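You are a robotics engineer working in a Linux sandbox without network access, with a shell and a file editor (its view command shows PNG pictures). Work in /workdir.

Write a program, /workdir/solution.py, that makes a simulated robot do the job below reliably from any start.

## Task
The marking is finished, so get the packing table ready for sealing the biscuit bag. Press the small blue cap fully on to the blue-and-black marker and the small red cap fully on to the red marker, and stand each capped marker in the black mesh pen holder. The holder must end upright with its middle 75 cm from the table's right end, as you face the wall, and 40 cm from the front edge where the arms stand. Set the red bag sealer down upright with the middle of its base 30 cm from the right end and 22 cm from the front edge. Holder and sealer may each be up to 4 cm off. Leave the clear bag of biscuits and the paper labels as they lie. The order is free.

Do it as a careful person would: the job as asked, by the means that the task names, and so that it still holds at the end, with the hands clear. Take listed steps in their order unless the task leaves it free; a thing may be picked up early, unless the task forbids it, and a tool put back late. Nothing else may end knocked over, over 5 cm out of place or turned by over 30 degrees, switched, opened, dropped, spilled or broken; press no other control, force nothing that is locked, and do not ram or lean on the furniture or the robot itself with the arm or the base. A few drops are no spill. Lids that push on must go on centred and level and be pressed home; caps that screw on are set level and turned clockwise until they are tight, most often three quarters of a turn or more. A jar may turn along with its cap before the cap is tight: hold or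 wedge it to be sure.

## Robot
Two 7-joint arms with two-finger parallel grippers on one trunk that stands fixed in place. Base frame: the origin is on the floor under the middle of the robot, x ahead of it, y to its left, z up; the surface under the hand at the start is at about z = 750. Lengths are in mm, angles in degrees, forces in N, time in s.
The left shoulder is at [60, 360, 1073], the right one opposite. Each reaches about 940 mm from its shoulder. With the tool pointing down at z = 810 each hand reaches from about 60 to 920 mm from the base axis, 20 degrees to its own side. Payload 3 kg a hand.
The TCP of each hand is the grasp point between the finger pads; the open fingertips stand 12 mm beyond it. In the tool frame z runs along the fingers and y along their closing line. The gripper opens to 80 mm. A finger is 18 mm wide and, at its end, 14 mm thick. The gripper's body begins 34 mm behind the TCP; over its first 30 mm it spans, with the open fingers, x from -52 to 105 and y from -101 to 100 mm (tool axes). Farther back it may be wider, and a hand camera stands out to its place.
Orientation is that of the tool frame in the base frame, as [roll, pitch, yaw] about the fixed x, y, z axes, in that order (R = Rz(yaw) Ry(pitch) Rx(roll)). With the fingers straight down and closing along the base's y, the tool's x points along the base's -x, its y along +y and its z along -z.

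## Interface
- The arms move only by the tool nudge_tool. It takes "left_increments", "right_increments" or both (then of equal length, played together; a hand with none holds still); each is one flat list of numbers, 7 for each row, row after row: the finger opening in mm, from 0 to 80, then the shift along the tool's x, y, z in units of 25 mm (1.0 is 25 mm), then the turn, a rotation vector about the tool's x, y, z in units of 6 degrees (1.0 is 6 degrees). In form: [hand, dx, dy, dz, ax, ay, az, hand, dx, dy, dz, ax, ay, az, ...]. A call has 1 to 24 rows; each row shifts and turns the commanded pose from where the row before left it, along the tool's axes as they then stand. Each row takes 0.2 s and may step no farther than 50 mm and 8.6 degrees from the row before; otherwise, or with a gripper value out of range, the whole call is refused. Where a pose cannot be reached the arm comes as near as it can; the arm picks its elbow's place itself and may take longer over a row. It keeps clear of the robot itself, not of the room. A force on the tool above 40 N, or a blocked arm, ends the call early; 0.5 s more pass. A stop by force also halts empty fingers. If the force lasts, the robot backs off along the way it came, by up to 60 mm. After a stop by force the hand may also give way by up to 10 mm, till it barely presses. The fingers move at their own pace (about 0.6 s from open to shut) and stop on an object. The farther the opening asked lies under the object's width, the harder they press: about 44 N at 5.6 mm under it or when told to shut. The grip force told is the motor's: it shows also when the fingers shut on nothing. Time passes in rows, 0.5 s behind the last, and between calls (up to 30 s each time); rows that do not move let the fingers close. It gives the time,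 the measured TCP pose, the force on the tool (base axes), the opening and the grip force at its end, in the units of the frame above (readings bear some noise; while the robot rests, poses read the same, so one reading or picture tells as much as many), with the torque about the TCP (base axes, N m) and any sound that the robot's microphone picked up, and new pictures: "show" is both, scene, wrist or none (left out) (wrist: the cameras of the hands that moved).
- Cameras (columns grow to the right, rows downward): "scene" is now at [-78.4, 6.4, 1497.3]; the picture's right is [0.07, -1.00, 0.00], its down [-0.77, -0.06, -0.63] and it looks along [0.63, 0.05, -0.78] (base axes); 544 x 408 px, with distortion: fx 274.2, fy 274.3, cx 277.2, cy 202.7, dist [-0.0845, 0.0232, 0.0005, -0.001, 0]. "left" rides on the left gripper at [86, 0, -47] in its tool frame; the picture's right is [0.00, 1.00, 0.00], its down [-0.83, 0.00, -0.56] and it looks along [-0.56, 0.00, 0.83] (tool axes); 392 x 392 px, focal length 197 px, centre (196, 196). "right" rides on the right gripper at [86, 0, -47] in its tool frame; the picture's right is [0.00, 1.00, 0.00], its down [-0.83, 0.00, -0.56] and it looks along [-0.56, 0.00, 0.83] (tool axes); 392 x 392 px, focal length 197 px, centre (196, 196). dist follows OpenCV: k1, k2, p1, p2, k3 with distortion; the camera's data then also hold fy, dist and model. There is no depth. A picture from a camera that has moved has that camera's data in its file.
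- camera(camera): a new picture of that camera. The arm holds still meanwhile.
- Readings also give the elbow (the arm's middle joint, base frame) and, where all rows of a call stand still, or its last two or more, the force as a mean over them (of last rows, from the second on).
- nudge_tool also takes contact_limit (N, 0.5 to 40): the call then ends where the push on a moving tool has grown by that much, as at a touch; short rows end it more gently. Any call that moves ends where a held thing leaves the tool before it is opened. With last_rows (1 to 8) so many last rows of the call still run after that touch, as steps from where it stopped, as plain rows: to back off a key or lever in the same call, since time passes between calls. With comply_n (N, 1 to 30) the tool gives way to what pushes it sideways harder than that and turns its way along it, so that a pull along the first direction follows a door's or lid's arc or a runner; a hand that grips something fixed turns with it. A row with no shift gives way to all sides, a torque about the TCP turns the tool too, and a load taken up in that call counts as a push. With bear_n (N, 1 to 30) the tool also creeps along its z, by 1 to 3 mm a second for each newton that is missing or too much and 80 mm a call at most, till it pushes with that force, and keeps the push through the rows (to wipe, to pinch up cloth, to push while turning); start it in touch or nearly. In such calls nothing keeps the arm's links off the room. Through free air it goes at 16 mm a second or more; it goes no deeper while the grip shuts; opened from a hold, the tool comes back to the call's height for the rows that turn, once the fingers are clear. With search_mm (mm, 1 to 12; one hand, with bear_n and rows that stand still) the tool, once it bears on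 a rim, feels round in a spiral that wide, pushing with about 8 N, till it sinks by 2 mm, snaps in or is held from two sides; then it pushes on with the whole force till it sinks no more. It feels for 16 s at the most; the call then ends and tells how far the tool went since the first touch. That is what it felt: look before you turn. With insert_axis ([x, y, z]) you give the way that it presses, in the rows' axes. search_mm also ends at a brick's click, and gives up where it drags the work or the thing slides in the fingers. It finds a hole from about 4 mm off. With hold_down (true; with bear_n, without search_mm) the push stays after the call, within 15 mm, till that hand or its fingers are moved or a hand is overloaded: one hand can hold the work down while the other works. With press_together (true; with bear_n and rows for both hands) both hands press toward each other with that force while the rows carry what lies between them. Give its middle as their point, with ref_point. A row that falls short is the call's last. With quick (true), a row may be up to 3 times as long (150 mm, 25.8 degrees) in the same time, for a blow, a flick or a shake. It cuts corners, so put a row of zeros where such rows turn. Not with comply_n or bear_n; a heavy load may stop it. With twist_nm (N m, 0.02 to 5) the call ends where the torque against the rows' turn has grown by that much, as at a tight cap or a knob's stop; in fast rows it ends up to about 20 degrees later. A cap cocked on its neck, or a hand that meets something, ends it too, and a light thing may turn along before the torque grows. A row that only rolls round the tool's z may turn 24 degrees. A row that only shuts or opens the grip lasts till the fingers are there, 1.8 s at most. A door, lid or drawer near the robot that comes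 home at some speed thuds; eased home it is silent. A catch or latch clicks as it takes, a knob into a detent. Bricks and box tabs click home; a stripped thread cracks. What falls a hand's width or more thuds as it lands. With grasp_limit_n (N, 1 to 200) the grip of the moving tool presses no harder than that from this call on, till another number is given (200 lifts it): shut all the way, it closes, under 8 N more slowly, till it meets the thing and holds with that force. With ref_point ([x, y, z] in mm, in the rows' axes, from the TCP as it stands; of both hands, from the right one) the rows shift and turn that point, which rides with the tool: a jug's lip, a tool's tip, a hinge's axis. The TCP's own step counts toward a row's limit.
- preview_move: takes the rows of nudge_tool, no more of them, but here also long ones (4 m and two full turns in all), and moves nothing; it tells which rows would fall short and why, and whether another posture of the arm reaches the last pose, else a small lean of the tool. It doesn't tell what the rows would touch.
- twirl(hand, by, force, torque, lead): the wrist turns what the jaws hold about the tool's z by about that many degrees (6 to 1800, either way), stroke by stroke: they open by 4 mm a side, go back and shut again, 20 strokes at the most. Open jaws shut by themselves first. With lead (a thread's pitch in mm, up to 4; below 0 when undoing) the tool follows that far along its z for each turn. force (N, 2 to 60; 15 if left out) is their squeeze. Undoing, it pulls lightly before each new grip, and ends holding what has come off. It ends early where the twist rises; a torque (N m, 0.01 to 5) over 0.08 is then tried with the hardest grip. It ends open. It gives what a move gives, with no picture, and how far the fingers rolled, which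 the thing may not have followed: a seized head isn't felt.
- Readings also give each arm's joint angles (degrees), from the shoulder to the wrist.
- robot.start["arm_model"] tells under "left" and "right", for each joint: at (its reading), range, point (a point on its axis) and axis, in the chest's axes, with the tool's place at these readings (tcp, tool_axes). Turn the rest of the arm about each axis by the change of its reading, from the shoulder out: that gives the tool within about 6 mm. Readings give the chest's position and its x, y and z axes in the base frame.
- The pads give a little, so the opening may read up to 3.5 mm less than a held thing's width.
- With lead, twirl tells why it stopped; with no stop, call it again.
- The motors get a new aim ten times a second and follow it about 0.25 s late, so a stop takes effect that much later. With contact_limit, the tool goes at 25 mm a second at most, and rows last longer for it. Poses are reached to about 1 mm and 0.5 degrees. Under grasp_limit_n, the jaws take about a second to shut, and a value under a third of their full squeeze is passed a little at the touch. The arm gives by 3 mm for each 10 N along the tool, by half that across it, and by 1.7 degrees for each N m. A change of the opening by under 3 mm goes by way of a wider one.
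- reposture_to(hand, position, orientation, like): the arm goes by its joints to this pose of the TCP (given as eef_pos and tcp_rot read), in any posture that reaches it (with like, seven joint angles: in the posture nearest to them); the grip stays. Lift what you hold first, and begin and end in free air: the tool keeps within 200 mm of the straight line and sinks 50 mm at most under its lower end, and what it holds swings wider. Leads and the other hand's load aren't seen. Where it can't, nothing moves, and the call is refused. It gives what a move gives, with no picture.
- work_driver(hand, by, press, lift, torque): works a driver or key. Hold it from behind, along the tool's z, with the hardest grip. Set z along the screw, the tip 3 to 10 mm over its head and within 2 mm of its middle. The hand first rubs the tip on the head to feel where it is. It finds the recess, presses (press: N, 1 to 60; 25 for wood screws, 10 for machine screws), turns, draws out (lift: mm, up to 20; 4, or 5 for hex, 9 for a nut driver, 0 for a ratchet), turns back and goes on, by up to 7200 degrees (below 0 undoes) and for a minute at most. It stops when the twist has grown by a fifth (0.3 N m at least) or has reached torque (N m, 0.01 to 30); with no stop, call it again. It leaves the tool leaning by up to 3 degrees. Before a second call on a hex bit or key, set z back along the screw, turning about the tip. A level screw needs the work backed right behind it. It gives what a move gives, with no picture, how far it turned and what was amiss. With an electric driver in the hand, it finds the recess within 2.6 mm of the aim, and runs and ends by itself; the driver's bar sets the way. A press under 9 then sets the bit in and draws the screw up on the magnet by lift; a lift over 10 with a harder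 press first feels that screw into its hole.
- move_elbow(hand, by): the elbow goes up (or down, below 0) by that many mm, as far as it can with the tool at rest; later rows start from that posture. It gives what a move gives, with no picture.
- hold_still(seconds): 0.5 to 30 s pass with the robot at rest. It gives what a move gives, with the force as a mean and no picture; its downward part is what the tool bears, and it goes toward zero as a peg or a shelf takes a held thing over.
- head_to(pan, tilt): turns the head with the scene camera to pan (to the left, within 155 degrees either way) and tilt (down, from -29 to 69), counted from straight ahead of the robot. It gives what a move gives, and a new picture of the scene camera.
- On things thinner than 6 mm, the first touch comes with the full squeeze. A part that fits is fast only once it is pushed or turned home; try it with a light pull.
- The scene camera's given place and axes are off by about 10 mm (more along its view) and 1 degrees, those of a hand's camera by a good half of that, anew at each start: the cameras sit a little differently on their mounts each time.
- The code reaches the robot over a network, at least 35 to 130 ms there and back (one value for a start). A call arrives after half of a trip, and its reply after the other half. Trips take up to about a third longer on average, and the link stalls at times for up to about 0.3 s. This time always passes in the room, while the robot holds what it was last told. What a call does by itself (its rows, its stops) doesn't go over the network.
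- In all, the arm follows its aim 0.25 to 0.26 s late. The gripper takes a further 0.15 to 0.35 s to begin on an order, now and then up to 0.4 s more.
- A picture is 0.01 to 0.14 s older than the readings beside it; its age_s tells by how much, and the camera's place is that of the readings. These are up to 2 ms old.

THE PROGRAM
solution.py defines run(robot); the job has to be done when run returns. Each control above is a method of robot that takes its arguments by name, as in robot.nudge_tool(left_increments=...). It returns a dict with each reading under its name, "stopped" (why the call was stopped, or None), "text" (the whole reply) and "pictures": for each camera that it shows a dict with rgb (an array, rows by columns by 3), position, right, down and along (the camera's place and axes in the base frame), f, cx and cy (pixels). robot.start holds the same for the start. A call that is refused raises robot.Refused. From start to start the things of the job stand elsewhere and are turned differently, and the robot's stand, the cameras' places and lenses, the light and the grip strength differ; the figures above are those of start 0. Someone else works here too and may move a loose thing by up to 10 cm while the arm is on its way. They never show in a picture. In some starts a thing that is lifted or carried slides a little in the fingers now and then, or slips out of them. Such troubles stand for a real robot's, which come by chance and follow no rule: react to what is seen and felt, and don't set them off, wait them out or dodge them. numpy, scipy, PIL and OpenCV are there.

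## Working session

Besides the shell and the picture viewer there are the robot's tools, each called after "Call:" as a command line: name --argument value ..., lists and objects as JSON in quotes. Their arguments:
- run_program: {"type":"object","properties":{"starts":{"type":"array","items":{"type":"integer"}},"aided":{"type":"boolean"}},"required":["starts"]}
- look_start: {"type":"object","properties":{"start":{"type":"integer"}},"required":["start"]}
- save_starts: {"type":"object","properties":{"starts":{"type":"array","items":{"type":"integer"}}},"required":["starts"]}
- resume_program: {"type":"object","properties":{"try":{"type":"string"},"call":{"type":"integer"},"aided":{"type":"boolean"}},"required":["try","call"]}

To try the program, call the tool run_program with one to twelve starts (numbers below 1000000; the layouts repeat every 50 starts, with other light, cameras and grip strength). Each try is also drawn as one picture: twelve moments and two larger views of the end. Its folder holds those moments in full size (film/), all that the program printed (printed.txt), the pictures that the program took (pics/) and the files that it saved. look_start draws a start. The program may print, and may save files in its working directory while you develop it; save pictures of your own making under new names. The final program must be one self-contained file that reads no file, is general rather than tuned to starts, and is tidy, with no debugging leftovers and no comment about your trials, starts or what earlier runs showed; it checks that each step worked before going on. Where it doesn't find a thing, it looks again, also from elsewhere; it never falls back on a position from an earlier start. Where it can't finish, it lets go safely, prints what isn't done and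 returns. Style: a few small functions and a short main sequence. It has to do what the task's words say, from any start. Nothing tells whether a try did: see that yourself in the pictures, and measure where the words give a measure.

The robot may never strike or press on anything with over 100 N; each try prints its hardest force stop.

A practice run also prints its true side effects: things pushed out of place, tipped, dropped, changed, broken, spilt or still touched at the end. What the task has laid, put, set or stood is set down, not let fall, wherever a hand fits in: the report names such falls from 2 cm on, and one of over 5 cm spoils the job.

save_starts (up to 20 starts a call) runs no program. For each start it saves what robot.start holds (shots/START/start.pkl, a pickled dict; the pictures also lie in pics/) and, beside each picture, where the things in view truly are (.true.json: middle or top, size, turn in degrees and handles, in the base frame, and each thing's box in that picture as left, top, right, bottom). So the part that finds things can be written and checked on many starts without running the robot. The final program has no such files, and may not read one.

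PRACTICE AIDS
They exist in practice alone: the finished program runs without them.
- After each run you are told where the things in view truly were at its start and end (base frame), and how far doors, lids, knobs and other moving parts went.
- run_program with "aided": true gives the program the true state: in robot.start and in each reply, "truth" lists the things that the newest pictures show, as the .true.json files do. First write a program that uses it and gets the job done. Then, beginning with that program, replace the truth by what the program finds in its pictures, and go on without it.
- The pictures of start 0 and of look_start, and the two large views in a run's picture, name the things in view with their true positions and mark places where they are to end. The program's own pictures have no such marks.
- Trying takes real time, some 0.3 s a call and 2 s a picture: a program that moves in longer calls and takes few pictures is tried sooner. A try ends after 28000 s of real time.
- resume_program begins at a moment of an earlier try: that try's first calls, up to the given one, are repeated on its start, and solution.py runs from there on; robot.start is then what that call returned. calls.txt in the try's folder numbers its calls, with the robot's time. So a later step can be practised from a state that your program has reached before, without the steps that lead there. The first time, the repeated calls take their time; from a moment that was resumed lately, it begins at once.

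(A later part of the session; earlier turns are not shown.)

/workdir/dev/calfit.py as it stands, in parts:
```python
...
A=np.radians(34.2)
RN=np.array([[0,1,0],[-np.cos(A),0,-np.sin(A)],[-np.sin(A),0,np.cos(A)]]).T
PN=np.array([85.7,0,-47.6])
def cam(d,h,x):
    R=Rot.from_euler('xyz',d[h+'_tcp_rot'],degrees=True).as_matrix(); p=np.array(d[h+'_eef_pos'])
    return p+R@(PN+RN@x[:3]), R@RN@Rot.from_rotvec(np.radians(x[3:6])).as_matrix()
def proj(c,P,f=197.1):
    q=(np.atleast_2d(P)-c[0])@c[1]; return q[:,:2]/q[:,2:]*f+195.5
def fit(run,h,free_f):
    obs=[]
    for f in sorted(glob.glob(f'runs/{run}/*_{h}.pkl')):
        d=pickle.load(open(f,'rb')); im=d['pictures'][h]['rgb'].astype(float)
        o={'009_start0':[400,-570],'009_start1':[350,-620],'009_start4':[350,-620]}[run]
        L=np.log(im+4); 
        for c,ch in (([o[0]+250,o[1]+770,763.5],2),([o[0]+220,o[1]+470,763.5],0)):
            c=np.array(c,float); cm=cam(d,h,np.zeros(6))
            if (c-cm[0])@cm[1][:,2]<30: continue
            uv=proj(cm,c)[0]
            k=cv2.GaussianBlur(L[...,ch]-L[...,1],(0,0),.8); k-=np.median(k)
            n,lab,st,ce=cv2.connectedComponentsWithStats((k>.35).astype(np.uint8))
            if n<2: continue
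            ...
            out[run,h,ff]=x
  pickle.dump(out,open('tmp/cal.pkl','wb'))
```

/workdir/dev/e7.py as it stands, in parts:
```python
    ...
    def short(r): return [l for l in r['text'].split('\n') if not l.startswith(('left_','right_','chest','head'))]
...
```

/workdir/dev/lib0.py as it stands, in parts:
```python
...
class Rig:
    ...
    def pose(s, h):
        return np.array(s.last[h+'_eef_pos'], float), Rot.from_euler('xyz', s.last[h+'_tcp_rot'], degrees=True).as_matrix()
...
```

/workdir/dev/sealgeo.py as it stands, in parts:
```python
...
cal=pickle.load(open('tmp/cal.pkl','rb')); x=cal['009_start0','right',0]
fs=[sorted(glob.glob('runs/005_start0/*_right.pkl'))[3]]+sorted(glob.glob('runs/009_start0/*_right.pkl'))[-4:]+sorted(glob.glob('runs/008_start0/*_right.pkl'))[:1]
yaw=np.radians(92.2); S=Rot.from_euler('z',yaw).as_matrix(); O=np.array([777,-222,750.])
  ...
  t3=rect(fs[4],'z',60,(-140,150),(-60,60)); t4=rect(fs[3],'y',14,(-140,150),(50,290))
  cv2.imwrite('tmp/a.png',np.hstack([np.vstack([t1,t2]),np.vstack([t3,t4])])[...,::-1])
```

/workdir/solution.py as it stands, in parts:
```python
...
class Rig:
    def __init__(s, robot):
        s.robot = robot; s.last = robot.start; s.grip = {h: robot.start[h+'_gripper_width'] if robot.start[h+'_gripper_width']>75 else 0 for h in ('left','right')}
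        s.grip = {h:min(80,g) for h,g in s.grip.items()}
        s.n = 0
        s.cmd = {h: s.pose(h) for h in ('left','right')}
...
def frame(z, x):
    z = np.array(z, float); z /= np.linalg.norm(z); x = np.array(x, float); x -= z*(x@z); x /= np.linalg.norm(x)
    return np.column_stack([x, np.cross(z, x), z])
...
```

```bash
cd /workdir; head -c 1300 runs/011_start0/printed.txt
```

```text
every row is in reach ['stopped', 'text', 'every row is in reach', 'pictures']
right hand would fall short: row 1 (row 1: the arm is stretched; short by 242.0 mm and 33.0 degrees; no clear posture reaches the last pose from here)
['clock: 2.1']
 l [449.5, 400.3, 950.2] e [-0.5  0.3  0.2] F [0.1, 0.2, 0.3] T [-0.02, 0.0, 0.03] w 79.9 0.0 q [-15 -16   9 156   4  40  -9]
0 [[0.5, 0.5, -2.0], [0.4, 0.6, -0.8], [-0.3, 0.8, -0.7], [0.0, -0.1, -0.7], [-0.5, -1.3, -1.2], [0.1, -1.0, -0.9]]
2 [[0.0, -0.7, -1.1], [0.0, -0.3, -0.9], [-0.1, -0.3, 0.2], [-0.4, -0.1, -0.7], [0.1, -0.5, -0.7], [-0.5, -0.1, 0.0]]
[-0.5 -0.1  0. ] [0.0, -0.09, 0.08]
zero [[-0.5, -0.1, 0.0], [-0.5, -0.1, 0.0], [-0.5, -0.1, 0.0], [-0.5, -0.1, 0.0], [-0.5, -0.1, 0.0]]
STOP nudge_tool stopped in row 9 (left hand): the force on the tool changed by as much as was asked; the commanded pose now lies on the row's line, as far along as the tool got
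0.5 2.3000000000000007 ["stopped in row 9 (left hand): the force on the tool changed by as much as was asked; the commanded pose now lies on the row's line, as far along as the tool got"]
 l [519.8, 400.0, 762.4] e [0. 0. 0.] F [-0.1, -0.4, -0.5] T [0.0, -0.01, 0.0] w 30.3 0.0 q [-12  25   5 142 -10  13   2]
STOP nudge_tool stopped in row 7 (left hand): the force on the tool cha
```

```bash
cd /workdir
cat > dev/geo2.py <<'E'
import sys; sys.path.insert(0,'dev')
from calfit import *
cal=pickle.load(open('tmp/cal.pkl','rb'))
def rect(f,h,O,ea,eb,r0,r1,sc,tick=10):
    d=pickle.load(open(f,'rb')); im=d['pictures'][h]['rgb']; c=cam(d,h,cal['009_start0',h,0])
    a,b=np.meshgrid(np.arange(r0[0],r0[1],1/sc),np.arange(r1[1],r1[0],-1/sc))
    P=np.array(O)+a[...,None]*np.array(ea)+b[...,None]*np.array(eb)
    uv=proj(c,P.reshape(-1,3)).reshape(*a.shape,2).astype(np.float32)
    o=cv2.remap((255*(im/255.)**.55).astype(np.uint8),uv[...,0],uv[...,1],cv2.INTER_CUBIC)
    for t in range(-200,200,tick):
        if r0[0]<t<r0[1]:
            u=int((t-r0[0])*sc); cv2.putText(o,str(t),(u-12,12),0,.4,(255,255,0),1)
            for t2 in range(-200,200,tick//2):
                if r1[0]<t2<r1[1]: cv2.circle(o,(u,int((r1[1]-t2)*sc)),1,(0,255,255),-1)
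    return o
L=sorted(glob.glob('runs/005_start0/*_left.pkl')); R=sorted(glob.glob('runs/005_start0/*_right.pkl'))
t=[rect(L[1],'left',[455,180,755.2],[-1,0,0],[0,-1,0],(-75,75),(-9,9),10), rect(sorted(glob.glob('runs/009_start0/*_left.pkl'))[10],'left',[455,180,755.2],[-1,0,0],[0,-1,0],(-75,75),(-9,9),10),
   rect(R[0],'right',[585,-150,755.2],[1,0,0],[0,1,0],(-75,75),(-9,9),10)]
h=[rect(L[5],'left',[735,239,z],[np.cos(-.209),np.sin(-.209),0],[-np.sin(-.209),np.cos(-.209),0],(-50,50),(-50,50),5) for z in (840,750)]
h.append(rect(R[2],'right',[620,-100,763.5],[0,1,0],[0,0,1],(-20,20),(-20,20),12.5))
cv2.imwrite('tmp/a.png',np.vstack(t+[np.hstack(h)])[...,::-1])
d=pickle.load(open('shots/0/start.pkl','rb')); c=cam(d,'left',cal['009_start0','left',0]); r=c[1]@[0,(283-195.5)/197.1,1]; print(c[0]+r*(750-c[0][2])/r[2])
E
python3 dev/geo2.py
```

```text
[1128.57  236.68  750.  ]
```

View /workdir/tmp/a.png

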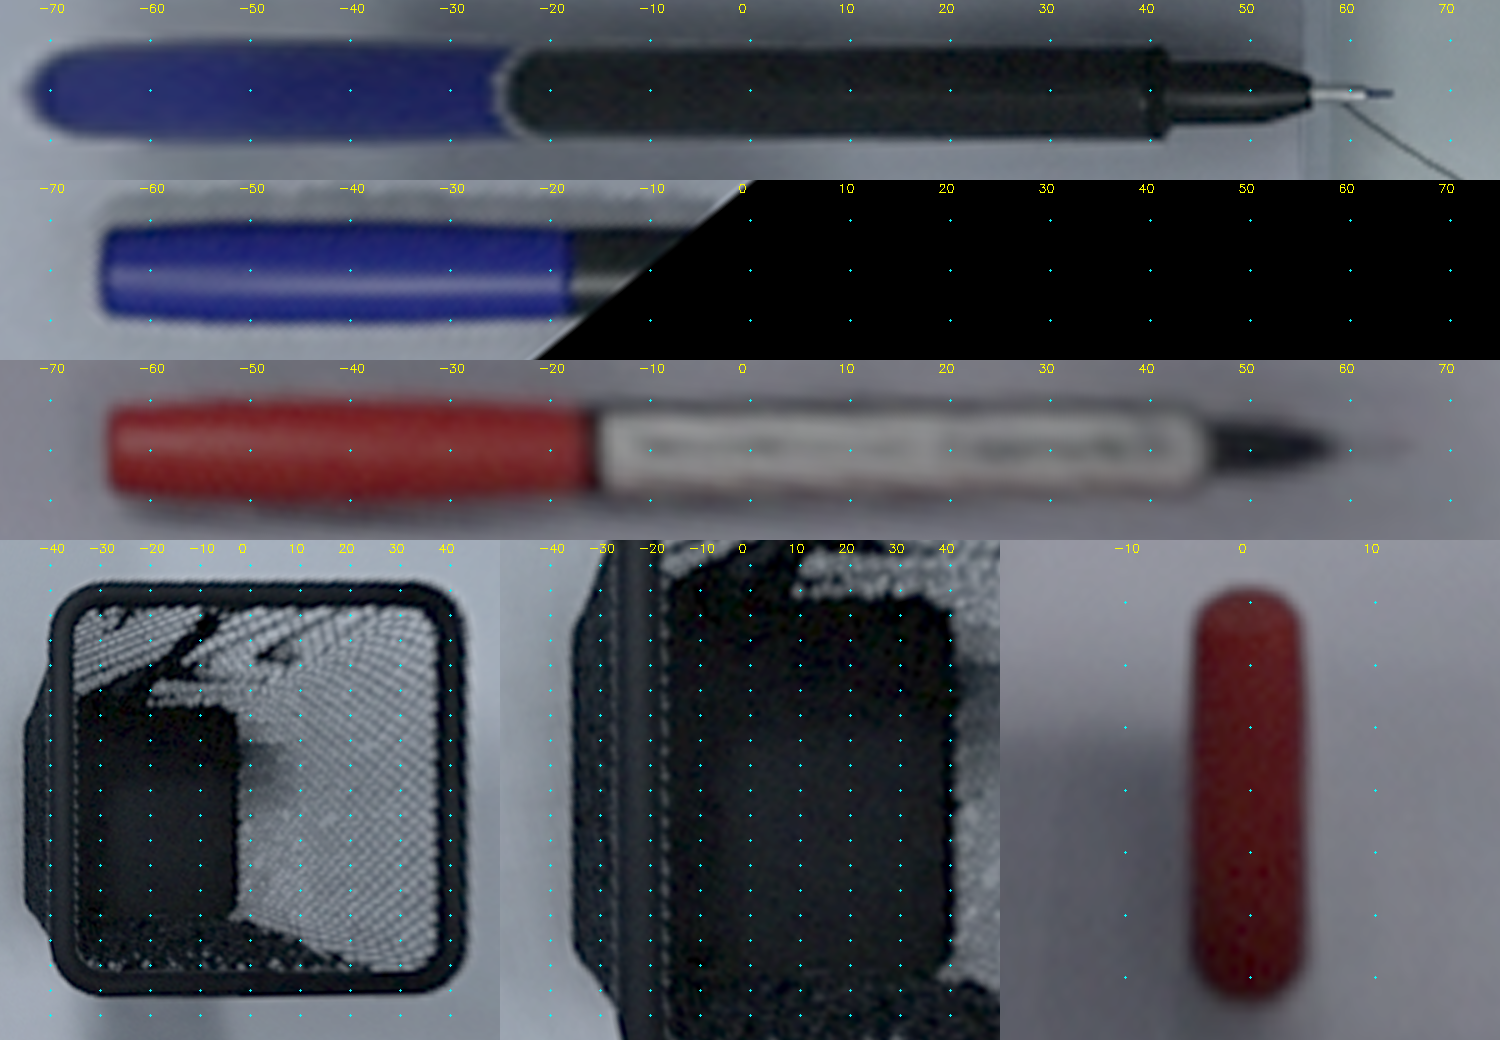

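```bash
cd /workdir
cat > dev/p1_see.py <<'E'
"""Get the packing table ready: cap both markers, stand them in the pen holder, place holder and sealer.

Lengths are in mm and angles in degrees; a pose is a 4 x 4 matrix in the base frame.
"""
from itertools import product

import cv2
import numpy as np
from scipy.optimize import least_squares
from scipy.spatial import ConvexHull
from scipy.spatial.transform import Rotation

TABLE_Z, TABLE_DEPTH, WORK_WIDTH = 750.0, 730.0, 1200.0
GOALS = {"holder": (400.0, 750.0), "sealer": (220.0, 300.0)}  # from the front edge, from the right end
X, Y, Z = np.eye(3)
inv, norm = np.linalg.inv, np.linalg.norm


class Setback(Exception):
    """A step did not work; the robot looks again and has another go."""


# ---------------------------------------------------------------- poses

def pose(at=(0, 0, 0), turn=(0, 0, 0)):
    """The pose at a point, turned by a rotation vector."""
    T = np.eye(4)
    T[:3, :3] = cv2.Rodrigues(np.radians(np.asarray(turn, float)))[0]
    T[:3, 3] = at
    return T


def aimed(at, z, x):
    """The pose at a point with this z axis and its x axis as near as can be to x."""
    z = np.asarray(z, float) / norm(z)
    y = np.cross(z, x)
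    y /= norm(y)
    T = pose(at)
    T[:3, :3] = np.column_stack([np.cross(y, z), y, z])
    return T


def place(T, points):
    return np.asarray(points, float) @ T[:3, :3].T + T[:3, 3]


def turn_between(A, B):
    """The rotation vector, in base axes, that takes A's axes to B's."""
    return Rotation.from_matrix(B[:3, :3] @ A[:3, :3].T).as_rotvec(degrees=True)


def apart(A, B):
    return norm(A[:3, 3] - B[:3, 3])


def heading(direction):
    return np.degrees(np.arctan2(direction[1], direction[0]))


def hand_down(at, yaw=0.0, pitch=0.0):
    """Fingers down, camera toward the robot at yaw 0; pitch swings the fingers away from the camera."""
    return pose(at, Z * yaw) @ pose(turn=Y * (180 - pitch))


# ---------------------------------------------------------------- the things and their shapes

def rod(*rings):
    """A round convex solid along z from (z, radius) pairs."""
    angles = np.linspace(0, 2 * np.pi, 16, endpoint=False)
    return np.array([[r * np.cos(a), r * np.sin(a), z] for z, r in rings for a in angles])


def box(xs, ys, zs):
    return np.array(list(product(xs, ys, zs)), float)


def rounded_square(half, z, corner=10.0):
    ring = pose(turn=Z * 11.25)[:3, :3] @ rod((z, corner)).T
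    return ring.T + np.sign(ring.T) * [half - corner, half - corner, 0]


def pad_shape(opening):
    """The dark finger pads, in the tool frame."""
    half = np.array([[8.5, 1.0, -6.5], [8.5, 9.5, -6.5], [8.5, 1.5, 9.0], [8.5, 9.0, 9.0]])
    pad = np.vstack([half, half * [-1, 1, 1]]) + [0, opening / 2, 0]
    return [("dark", pad), ("dark", pad * [1, -1, 1])]


def finger_solids(opening):
    """What the fingers hide, in the tool frame."""
    y = opening / 2
    tip = box((-9.5, 9.5), (y, y + 15), (-9, 10))
    root = np.vstack([box((-10, 10), (y + 7, y + 20), (-7,)), box((-11, 11), (y + 6, y + 28), (-24, -35))])
    return [solid * [1, side, 1] for solid in (tip, root) for side in (1, -1)]


# A marker's z points to its tip and a cap's z out of its mouth; holder and sealer stand on z = 0.
TIP, MOUTH, CAP_SEAT = 65.0, 13.5, 56.0
HOLDER_RIM, HOLDER_INSIDE, HOLDER_FLOOR = 92.0, 36.5, 4.0
SEALER_ARM = pose((-98, 0, 69), Y * 17.2)
SEATED = pose(Z * CAP_SEAT, Y * 180)
CAP = rod((-MOUTH, 4.1), (-12, 4.4), (MOUTH, 4.8))
DIRECTIONS = np.array([d / norm(d) for d in box(*[range(-2, 3)] * 3) if abs(d).max() == 2])


class Thing:
    """A thing on the table: convex solids, each with the tint that sets it off, and where it is."""

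    def __init__(self, kind, colour, shape):
        self.kind, self.colour = kind, colour
        self.name = f"{colour} {kind}" if kind in ("marker", "cap") else kind
        self.pose = None
        self.capped = self.stowed = False
        self.reshape(shape)

    def reshape(self, shape):
        self.shape, self.planes = shape, []
        for _, solid in shape:
            normals = np.vstack([ConvexHull(solid).equations[:, :3], DIRECTIONS])
            normals = np.unique(normals.round(4), axis=0)
            self.planes.append((normals.T, (solid @ normals.T).max(axis=0)))

    def distance(self, points):
        local = place(inv(self.pose), points)
        return np.min([(local @ normals - offsets).max(axis=1) for normals, offsets in self.planes], axis=0)


def marker_shape(colour, capped=False):
    front = (colour, place(SEATED, CAP)) if capped else ("dark", rod((42, 3.1), (50, 3.1), (56, 1.7)))
    return [(colour, rod((-TIP, 4.2), (-42, 5.1), (-18, 4.6))),
            ("dark" if colour == "blue" else "any", rod((-18, 4.5), (42, 4.5))), front]


def known_things():
    holder = np.vstack([rounded_square(37, 0), rounded_square(41.5, 89), rounded_square(40.5, HOLDER_RIM)])
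    base = np.vstack([box((-117, 117), (-34.5, 34.5), (3, 40)), box((-116, 116), (-27, 27), (57,))])
    arm = np.vstack([box((-10, 10), (-11, 11), (-8,)), box((-10, 10), (-18, 18), (220,))])
    things = [Thing("sealer", "red", [("red", base), ("red", place(SEALER_ARM, arm))]),
              Thing("holder", "dark", [("dark", holder)])]
    things += [Thing("marker", colour, marker_shape(colour)) for colour in ("blue", "red")]
    things += [Thing("cap", colour, [(colour, CAP)]) for colour in ("blue", "red")]
    things += [Thing("bag", "yellow", [("yellow", rod((0, 70), (26, 55)))])]
    return {thing.name: thing for thing in things}


# ---------------------------------------------------------------- seeing

class View:
    """A picture, the pose of its camera, and maps of how strongly each tint shows."""

    def __init__(self, picture, camera):
        self.camera, self.f = camera, picture["f"]
        self.middle = np.array([picture["cx"], picture["cy"]]) - 0.5
        rgb = cv2.GaussianBlur(picture["rgb"].astype(np.float32), (0, 0), 0.6)
        rgb /= np.median(rgb[:len(rgb) * 3 // 5].reshape(-1, 3), axis=0) + 1
        r, g, b = cv2.split(rgb)
        self.tint = {"red": r - 1.5 * g, "blue": b - 1.5 * g, "dark": -g, "any": g,
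                     "table": np.log((r + b + 0.1) / (2 * g + 0.1))}
        self.tint["red"] = np.maximum(self.tint["red"], -0.6)
        self.tint["blue"] = np.maximum(self.tint["blue"], -0.6)
        self.patches = {"red": r > 1.45 * np.maximum(g, b) + 0.06, "blue": b > 1.3 * np.maximum(g, r) + 0.05,
                        "dark": cv2.blur(rgb.max(axis=2), (5, 5)) < 0.3,
                        "yellow": (np.minimum(r, g) > 1.5 * b + 0.05) & (g > 0.7 * r)}
        self.clear = np.ones(g.shape, np.float32)

    def local(self, points):
        return (points - self.camera[:3, 3]) @ self.camera[:3, :3]

    def pixels(self, points):
        local = self.local(points)
        return local[..., :2] / np.maximum(local[..., 2:], 5) * self.f + self.middle

    def on_level(self, pixels, z):
        """Where the rays through these pixels meet the level z."""
        rays = np.insert((pixels - self.middle) / self.f, 2, 1, axis=-1) @ self.camera[:3, :3].T
        return self.camera[:3, 3] + rays * ((z - self.camera[2, 3]) / np.minimum(rays[..., 2:], -0.05))

    def hull(self, solid):
        return cv2.convexHull(self.pixels(solid).clip(-3000, 3000).astype(np.float32))

    def hide(self, solids):
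        for solid in solids:
            if self.local(solid)[:, 2].max() > 20:
                cv2.fillConvexPoly(self.clear, self.hull(solid).round().astype(np.int32), 0)


def sample(image, pixels):
    flat = pixels.astype(np.float32).reshape(-1, pixels.shape[-2], 2)
    return cv2.remap(image, flat, None, cv2.INTER_LINEAR).reshape(pixels.shape[:-1])


def outline(view, shape, T):
    """For each solid: its tint, points of its silhouette (thing's frame) and their outward normals (picture)."""
    solids = [place(T, solid) for _, solid in shape]
    if min(view.local(solid)[:, 2].min() for solid in solids) < 15:
        return
    hulls = [view.hull(solid) for solid in solids]
    for k, (tint, solid) in enumerate(shape):
        flat = view.pixels(solids[k])
        ring = cv2.convexHull(flat.astype(np.float32), returnPoints=False)[:, 0]
        sides = flat[np.roll(ring, -1)] - flat[ring]
        lengths = norm(sides, axis=1) + 1e-9
        ends = np.cumsum(lengths)
        count = int(np.clip(ends[-1] / 2, 12, 70))
        along = (np.arange(count) + 0.5) * ends[-1] / count
        side = np.searchsorted(ends, along)
        share = ((ends[side] - along) / lengths[side])[:, None]
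        points = share * solid[ring[side]] + (1 - share) * solid[np.roll(ring, -1)[side]]
        normals = (sides[:, ::-1] * [1, -1] / lengths[:, None])[side]
        outer = np.array([all(cv2.pointPolygonTest(hull, tuple(p), False) < 0
                              for hull in hulls[:k] + hulls[k + 1:])
                          for p in view.pixels(place(T, points)) + normals * 0.7])
        if outer.any():
            yield tint, points[outer], normals[outer]


def contrast(view, tint, pixels, normals, span):
    """How much more of the tint lies just inside these pixels than just outside."""
    step = sample(view.tint[tint], pixels - normals * span) - sample(view.tint[tint], pixels + normals * span)
    seen = np.minimum(*(sample(view.clear, pixels + normals * s) for s in (-span, span))) > 0.9
    return (abs(step) if tint == "any" else step) * seen, seen


def scan(shape, views, T, shifts, span):
    """The best of the shifted poses by the contrast along the silhouette, and its score."""
    total, count = np.zeros(len(shifts)), np.zeros(len(shifts))
    for view in views:
        for tint, points, normals in outline(view, shape, T):
            step, seen = contrast(view, tint, view.pixels(place(T, points) + shifts[:, None]), normals, span)
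            total += step.clip(-0.3, 0.6).sum(axis=1)
            count += seen.sum(axis=1)
    scores = total / (count + 0.3 * count.max() + 1)
    return scores.max(), pose(shifts[scores.argmax()]) @ T


def edges(views, shape, T, reach):
    """Match points of the silhouette to the nearest strong edges, up to so many pixels away."""
    steps = np.arange(-reach, reach + 0.1, 0.5)
    for view in views:
        for tint, points, normals in outline(view, shape, T):
            pixels = view.pixels(place(T, points))
            step, seen = contrast(view, tint, pixels[:, None] + normals[:, None] * steps[:, None],
                                  normals[:, None], 1.0)
            best = (step * np.exp(-0.5 * (steps / reach) ** 2)).argmax(axis=1)
            strength = step[np.arange(len(best)), best]
            peak = (step - 0.6 * strength[:, None]).clip(0) * (abs(steps - steps[best, None]) < 2.1)
            offset = peak @ steps / (peak.sum(axis=1) + 1e-9)
            keep = seen[:, abs(steps) < 1.1].all(axis=1)
            weight = ((strength - 0.04) / 0.12).clip(0, 1)
            yield view, points[keep], normals[keep], (pixels + normals * offset[:, None])[keep], weight[keep]


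def fit(shape, views, T, slack, reaches=(6, 3, 2, 2)):
    """Fit a pose to the views. slack gives how far it may be off along and about its own axes (0: not at all).

    Returns the pose, the share of its visible silhouette that lies on edges, and how many points that is.
    """
    slack = np.asarray(slack, float)
    free, x = np.diag(slack)[slack > 0], np.zeros(np.count_nonzero(slack))

    def moved(x):
        return T @ pose(*(x @ free).reshape(2, 3))

    def misses(x, matches):
        P = moved(x)
        return [((view.pixels(place(P, points)) - found) * normals).sum(axis=1)
                for view, points, normals, found, _ in matches]

    for reach in reaches:
        matches = list(edges(views, shape, moved(x), reach))
        weights = np.concatenate([[]] + [match[4] for match in matches])
        if len(weights) < 8:
            return T, 0.0, 0
        x = least_squares(lambda x: np.r_[np.concatenate(misses(x, matches)) * weights, x], x,
                          loss="cauchy", f_scale=max(0.7, reach / 4), x_scale="jac", max_nfev=12).x
    good = (abs(np.concatenate(misses(x, matches))) < 1.3) & (weights > 0.4)
    return moved(x), good.mean(), good.sum()


def grid(*axes):
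    return box(*[np.arange(-reach, reach + 0.01, step) for reach, step in axes])


def find_mount(shots, mount):
    """The camera's true pose in the tool frame, from where the pads show in (picture, opening) pairs."""
    views = [View(picture, np.eye(4)) for picture, _ in shots]
    shape = pad_shape(np.median([opening for _, opening in shots]))
    _, tool = scan(shape, views, inv(mount), grid((13, 1.3), (13, 1.3), (39, 3)), 3)
    shape = [(tint, place(tool, solid)) for tint, solid in shape]
    shift, share, _ = fit(shape, views, np.eye(4), (8, 8, 20, 0.12, 0.12, 0.3))
    return inv(shift @ tool), share


def find_table(views):
    """The pose of the table's front right corner, from the two edges at which its colour ends."""
    along, best = np.arange(-1000.0, 1000.0, 3), (0, None)
    ground = box(along, along, (0,)).reshape(len(along), len(along), 3)
    for yaw in range(-12, 13, 2):
        T = pose((500, -300, TABLE_Z), Z * yaw)
        peaks = []
        for axis in (0, 1):
            total = count = 0
            for view in views:
                pixels = view.pixels(place(T, ground[150:-150, 150:-150]))
                tint, seen = sample(view.tint["table"], pixels), sample(view.clear, pixels) > 0.9
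                tint, seen = np.moveaxis(tint, axis, 0), np.moveaxis(seen, axis, 0)
                both = seen[6:] & seen[:-6]
                total = total + ((tint[6:] - tint[:-6]).clip(-0.15, 0.15) * both).sum(axis=1)
                count = count + both.sum(axis=1)
            scores = np.convolve(total / (count + 100), np.ones(5) / 5, "same")
            peaks.append((scores.max(), along[153 + scores.argmax()]))
        if min(score for score, _ in peaks) > 0.015 and peaks[0][0] + peaks[1][0] > best[0]:
            best = peaks[0][0] + peaks[1][0], T @ pose((peaks[0][1], peaks[1][1], 0))
    return best[1]


def blobs(view, colour, z, areas):
    """Patches of a colour whose area on the level z is in this range: their middles and headings."""
    count, labels, stats, _ = cv2.connectedComponentsWithStats((view.patches[colour] * view.clear).astype(np.uint8))
    for k in 1 + np.flatnonzero(stats[1:, 4] >= 4):
        points = view.on_level(np.argwhere(labels == k)[:, ::-1].astype(float), z)
        middle = points.mean(axis=0)
        if areas[0] < len(points) * (view.local(middle)[2] / view.f) ** 2 < areas[1]:
            yield middle, heading(np.linalg.svd(points - middle, full_matrices=False)[2][0])


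def lying(at, yaw):
    return aimed((*at[:2], TABLE_Z + 4.9), pose(turn=Z * yaw)[:3, 0], Z)


def guesses(thing, view):
    """For each patch that could be the thing: its middle, poses to start from, and how far to look around them."""
    if thing.kind == "sealer":
        for at, _ in blobs(view, "red", TABLE_Z + 70, (4000, 90000)):
            yield at, [pose((*at[:2], TABLE_Z), Z * yaw) for yaw in range(0, 360, 12)], (108, 9)
    elif thing.kind == "holder":
        for at, _ in blobs(view, "dark", TABLE_Z + 35, (1800, 25000)):
            yield at, [pose((*at[:2], TABLE_Z), Z * yaw) for yaw in range(0, 90, 9)], (48, 4)
    elif thing.kind == "marker":
        for at, yaw in blobs(view, thing.colour, TABLE_Z + 5, (130, 1000)):
            turns = [yaw + flip + off for flip in (0, 180) for off in (-8, -4, 0, 4, 8)]
            yield at, [lying(at, turn) @ pose(Z * 41.5) for turn in turns], (8, 2)
    else:
        for at, _ in blobs(view, thing.colour, TABLE_Z + MOUTH, (20, 520)):
            yield at, [aimed(at, -Z, X)], (8, 2)
        for at, yaw in blobs(view, thing.colour, TABLE_Z + 5, (60, 520)):
            yield at, [lying(at, yaw + off) for off in (-15, 0, 15)], (6, 2)


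def is_lying(T):
    return abs(T[2, 2]) < 0.5


def fit_on_table(thing, views, T):
    slack = (0, 15, 15, 12, 0, 0) if is_lying(T) else (15, 15, 0, 0, 0, 0 if thing.kind == "cap" else 12)
    return fit(thing.shape, views, T, slack)


def find(thing, views, table, others):
    """The pose of a thing on the table, or None. Patches that are part of the other things are passed over."""
    tried, found = [], []
    for view in views:
        taken = [view.hull(place(other.pose, solid)) for other in others for _, solid in other.shape
                 if other.colour == thing.colour or other.kind in ("sealer", "holder")]
        for at, poses, around in guesses(thing, view):
            depth, width, _ = place(inv(table), at)
            if not (-60 < depth < TABLE_DEPTH and -60 < width < WORK_WIDTH):
                continue
            if any(cv2.pointPolygonTest(hull, tuple(view.pixels(at)), True) > -1.5 for hull in taken):
                continue
            if any(norm(at - before) < 0.7 * around[0] for before in tried):
                continue
            tried.append(at)
            shifts = grid(around, around, (0, 1))
            _, T = max((scan(thing.shape, views, T, shifts, 1 + around[1] / 3) for T in poses), key=lambda s: s[0])
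            found.append(fit_on_table(thing, views, T))
    T, share, count = max(found, key=lambda f: f[1] * min(f[2], 40), default=(None, 0, 0))
    thing.dbg = (round(share, 2), count, len(found))
    return T if share > 0.55 and count >= 10 else None


def find_biscuits(views, table):
    spots = [at for view in views for at, _ in blobs(view, "yellow", TABLE_Z + 10, (80, 9000))
             if 0 < place(inv(table), at)[0] < TABLE_DEPTH and 0 < place(inv(table), at)[1] < WORK_WIDTH]
    return pose((*np.median(spots, axis=0)[:2], TABLE_Z)) if spots else None
E
cat > dev/t_pad.py <<'E'
import sys; sys.path.insert(0,'dev')
import p1_see as S
from p1_see import *
from calfit import PN,RN,pickle,glob
np.set_printoptions(precision=2,suppress=True,linewidth=150)
cal=pickle.load(open('tmp/cal.pkl','rb'))
N=np.eye(4); N[:3,:3]=RN; N[:3,3]=PN
data=[]
for run in ['009_start0','009_start1','009_start4']:
  for h in ['left','right']:
    x=cal[run,h,0]; M=N@pose(x[:3],x[3:6])
    ds=[pickle.load(open(f,'rb')) for f in sorted(glob.glob(f'runs/{run}/*_{h}.pkl'))[:7]]
    data.append((run,h,M,[(d['pictures'][h],d[h+'_gripper_width']) for d in ds]))
def shape(p,w):
    half=p.reshape(-1,3)
    pad=np.vstack([half,half*[-1,1,1]])+[0,w/2,0]
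    return [('dark',pad),('dark',pad*[1,-1,1])]
p=np.array([[8.5,1,-6.5],[8.5,9.5,-6.5],[8.5,1.5,8],[8.5,9,8],[5,.5,9]]).ravel()
V=[(View(pic,M),w) for _,_,M,sh in data for pic,w in sh if w>70]
from scipy.optimize import minimize
V=V[::3]
def cost(p):
    c=0;n=0
    for v,w in V:
        for view,pts,nr,found,wt in edges([v],shape(p,w),np.eye(4),3):
            m=((view.pixels(pts)-found)*nr).sum(1); c+=np.log1p((m/.7)**2).sum(); n+=len(m)
    return c/n
print(cost(p))
r=minimize(cost,p,method='Powell',options=dict(maxfev=1500,xtol=.03,ftol=1e-3),bounds=[(a-2.5,a+2.5) for a in p]); p=r.x; print(r.fun,p.reshape(-1,3).round(1).tolist())
S.pad_shape=lambda w:shape(p.round(1),w)
for run,h,M,sh in data:
    m,q=find_mount([s for s in sh[:3]],N); E=inv(M)@m
    print(run,h,E[:3,3],turn_between(np.eye(4),E),round(q,2),'at tcp',place(M@inv(m),[0,0,10])-[0,0,10],'at 60',place(M@inv(m),[0,0,60])-[0,0,60])
E
time python3 dev/t_pad.py
```

```text
1.4449712142506526
0.6434558798323361 [[9.5, 0.5, -6.1], [9.7, 8.7, -6.4], [7.1, 3.9, 9.7], [8.5, 9.4, 8.3], [6.9, -0.3, 9.8]]
009_start0 left [-1.19 -0.3  -0.19] [-0.1   0.39 -0.25] 0.95 at tcp [-0.26  0.36  0.14] at 60 [-0.17  0.2   0.14]
009_start0 right [0.69 0.11 0.68] [-0.23 -0.2   0.08] 0.97 at tcp [ 0.68 -0.32 -0.17] at 60 [ 0.88 -0.22 -0.17]
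009_start1 left [ 0.16 -0.89  0.67] [-0.6  -0.17  0.23] 0.8 at tcp [ 0.05  0.19 -0.32] at 60 [ 0.57  0.2  -0.32]
009_start1 right [-0.5  -1.14  0.23] [-0.64  0.18  0.05] 0.97 at tcp [-0.07  0.2   0.2 ] at 60 [0.49 0.04 0.19]
009_start4 left [ 0.12 -0.71 -0.22] [-0.13 -0.2   0.06] 0.92 at tcp [-0.54  0.31 -0.  ] at 60 [-0.42  0.43 -0.  ]
009_start4 right [ 1.33 -0.25  0.09] [-0.26 -0.56  0.39] 0.97 at tcp [ 0.06 -0.01  0.23] at 60 [0.29 0.2  0.23]
real	0m28.081s
user	0m27.166s
sys	0m1.360s
```

```bash
cd /workdir; ls; ls dev runs; wc -l dev/*.py
```

```text
dev
pics
runs
shots
solution.py
start0
tmp
tools_truth.py
dev:
calfit.py
e1.py
e2.py
e3.py
e4.py
e5.py
e6.py
e7.py
geo2.py
lib0.py
mont.py
p1_see.py
padfit.py
sealgeo.py
t_pad.py

runs:
003_start9
004_start0
005_start0
006_start0
007_start0
008_start0
009_start0
009_start1
009_start4
010_start0
011_start0
   52 dev/calfit.py
   24 dev/e1.py
   32 dev/e2.py
   16 dev/e3.py
   30 dev/e4.py
   28 dev/e5.py
   18 dev/e6.py
   22 dev/e7.py
   22 dev/geo2.py
   65 dev/lib0.py
   12 dev/mont.py
  385 dev/p1_see.py
   17 dev/padfit.py
   25 dev/sealgeo.py
   33 dev/t_pad.py
  781 total
```

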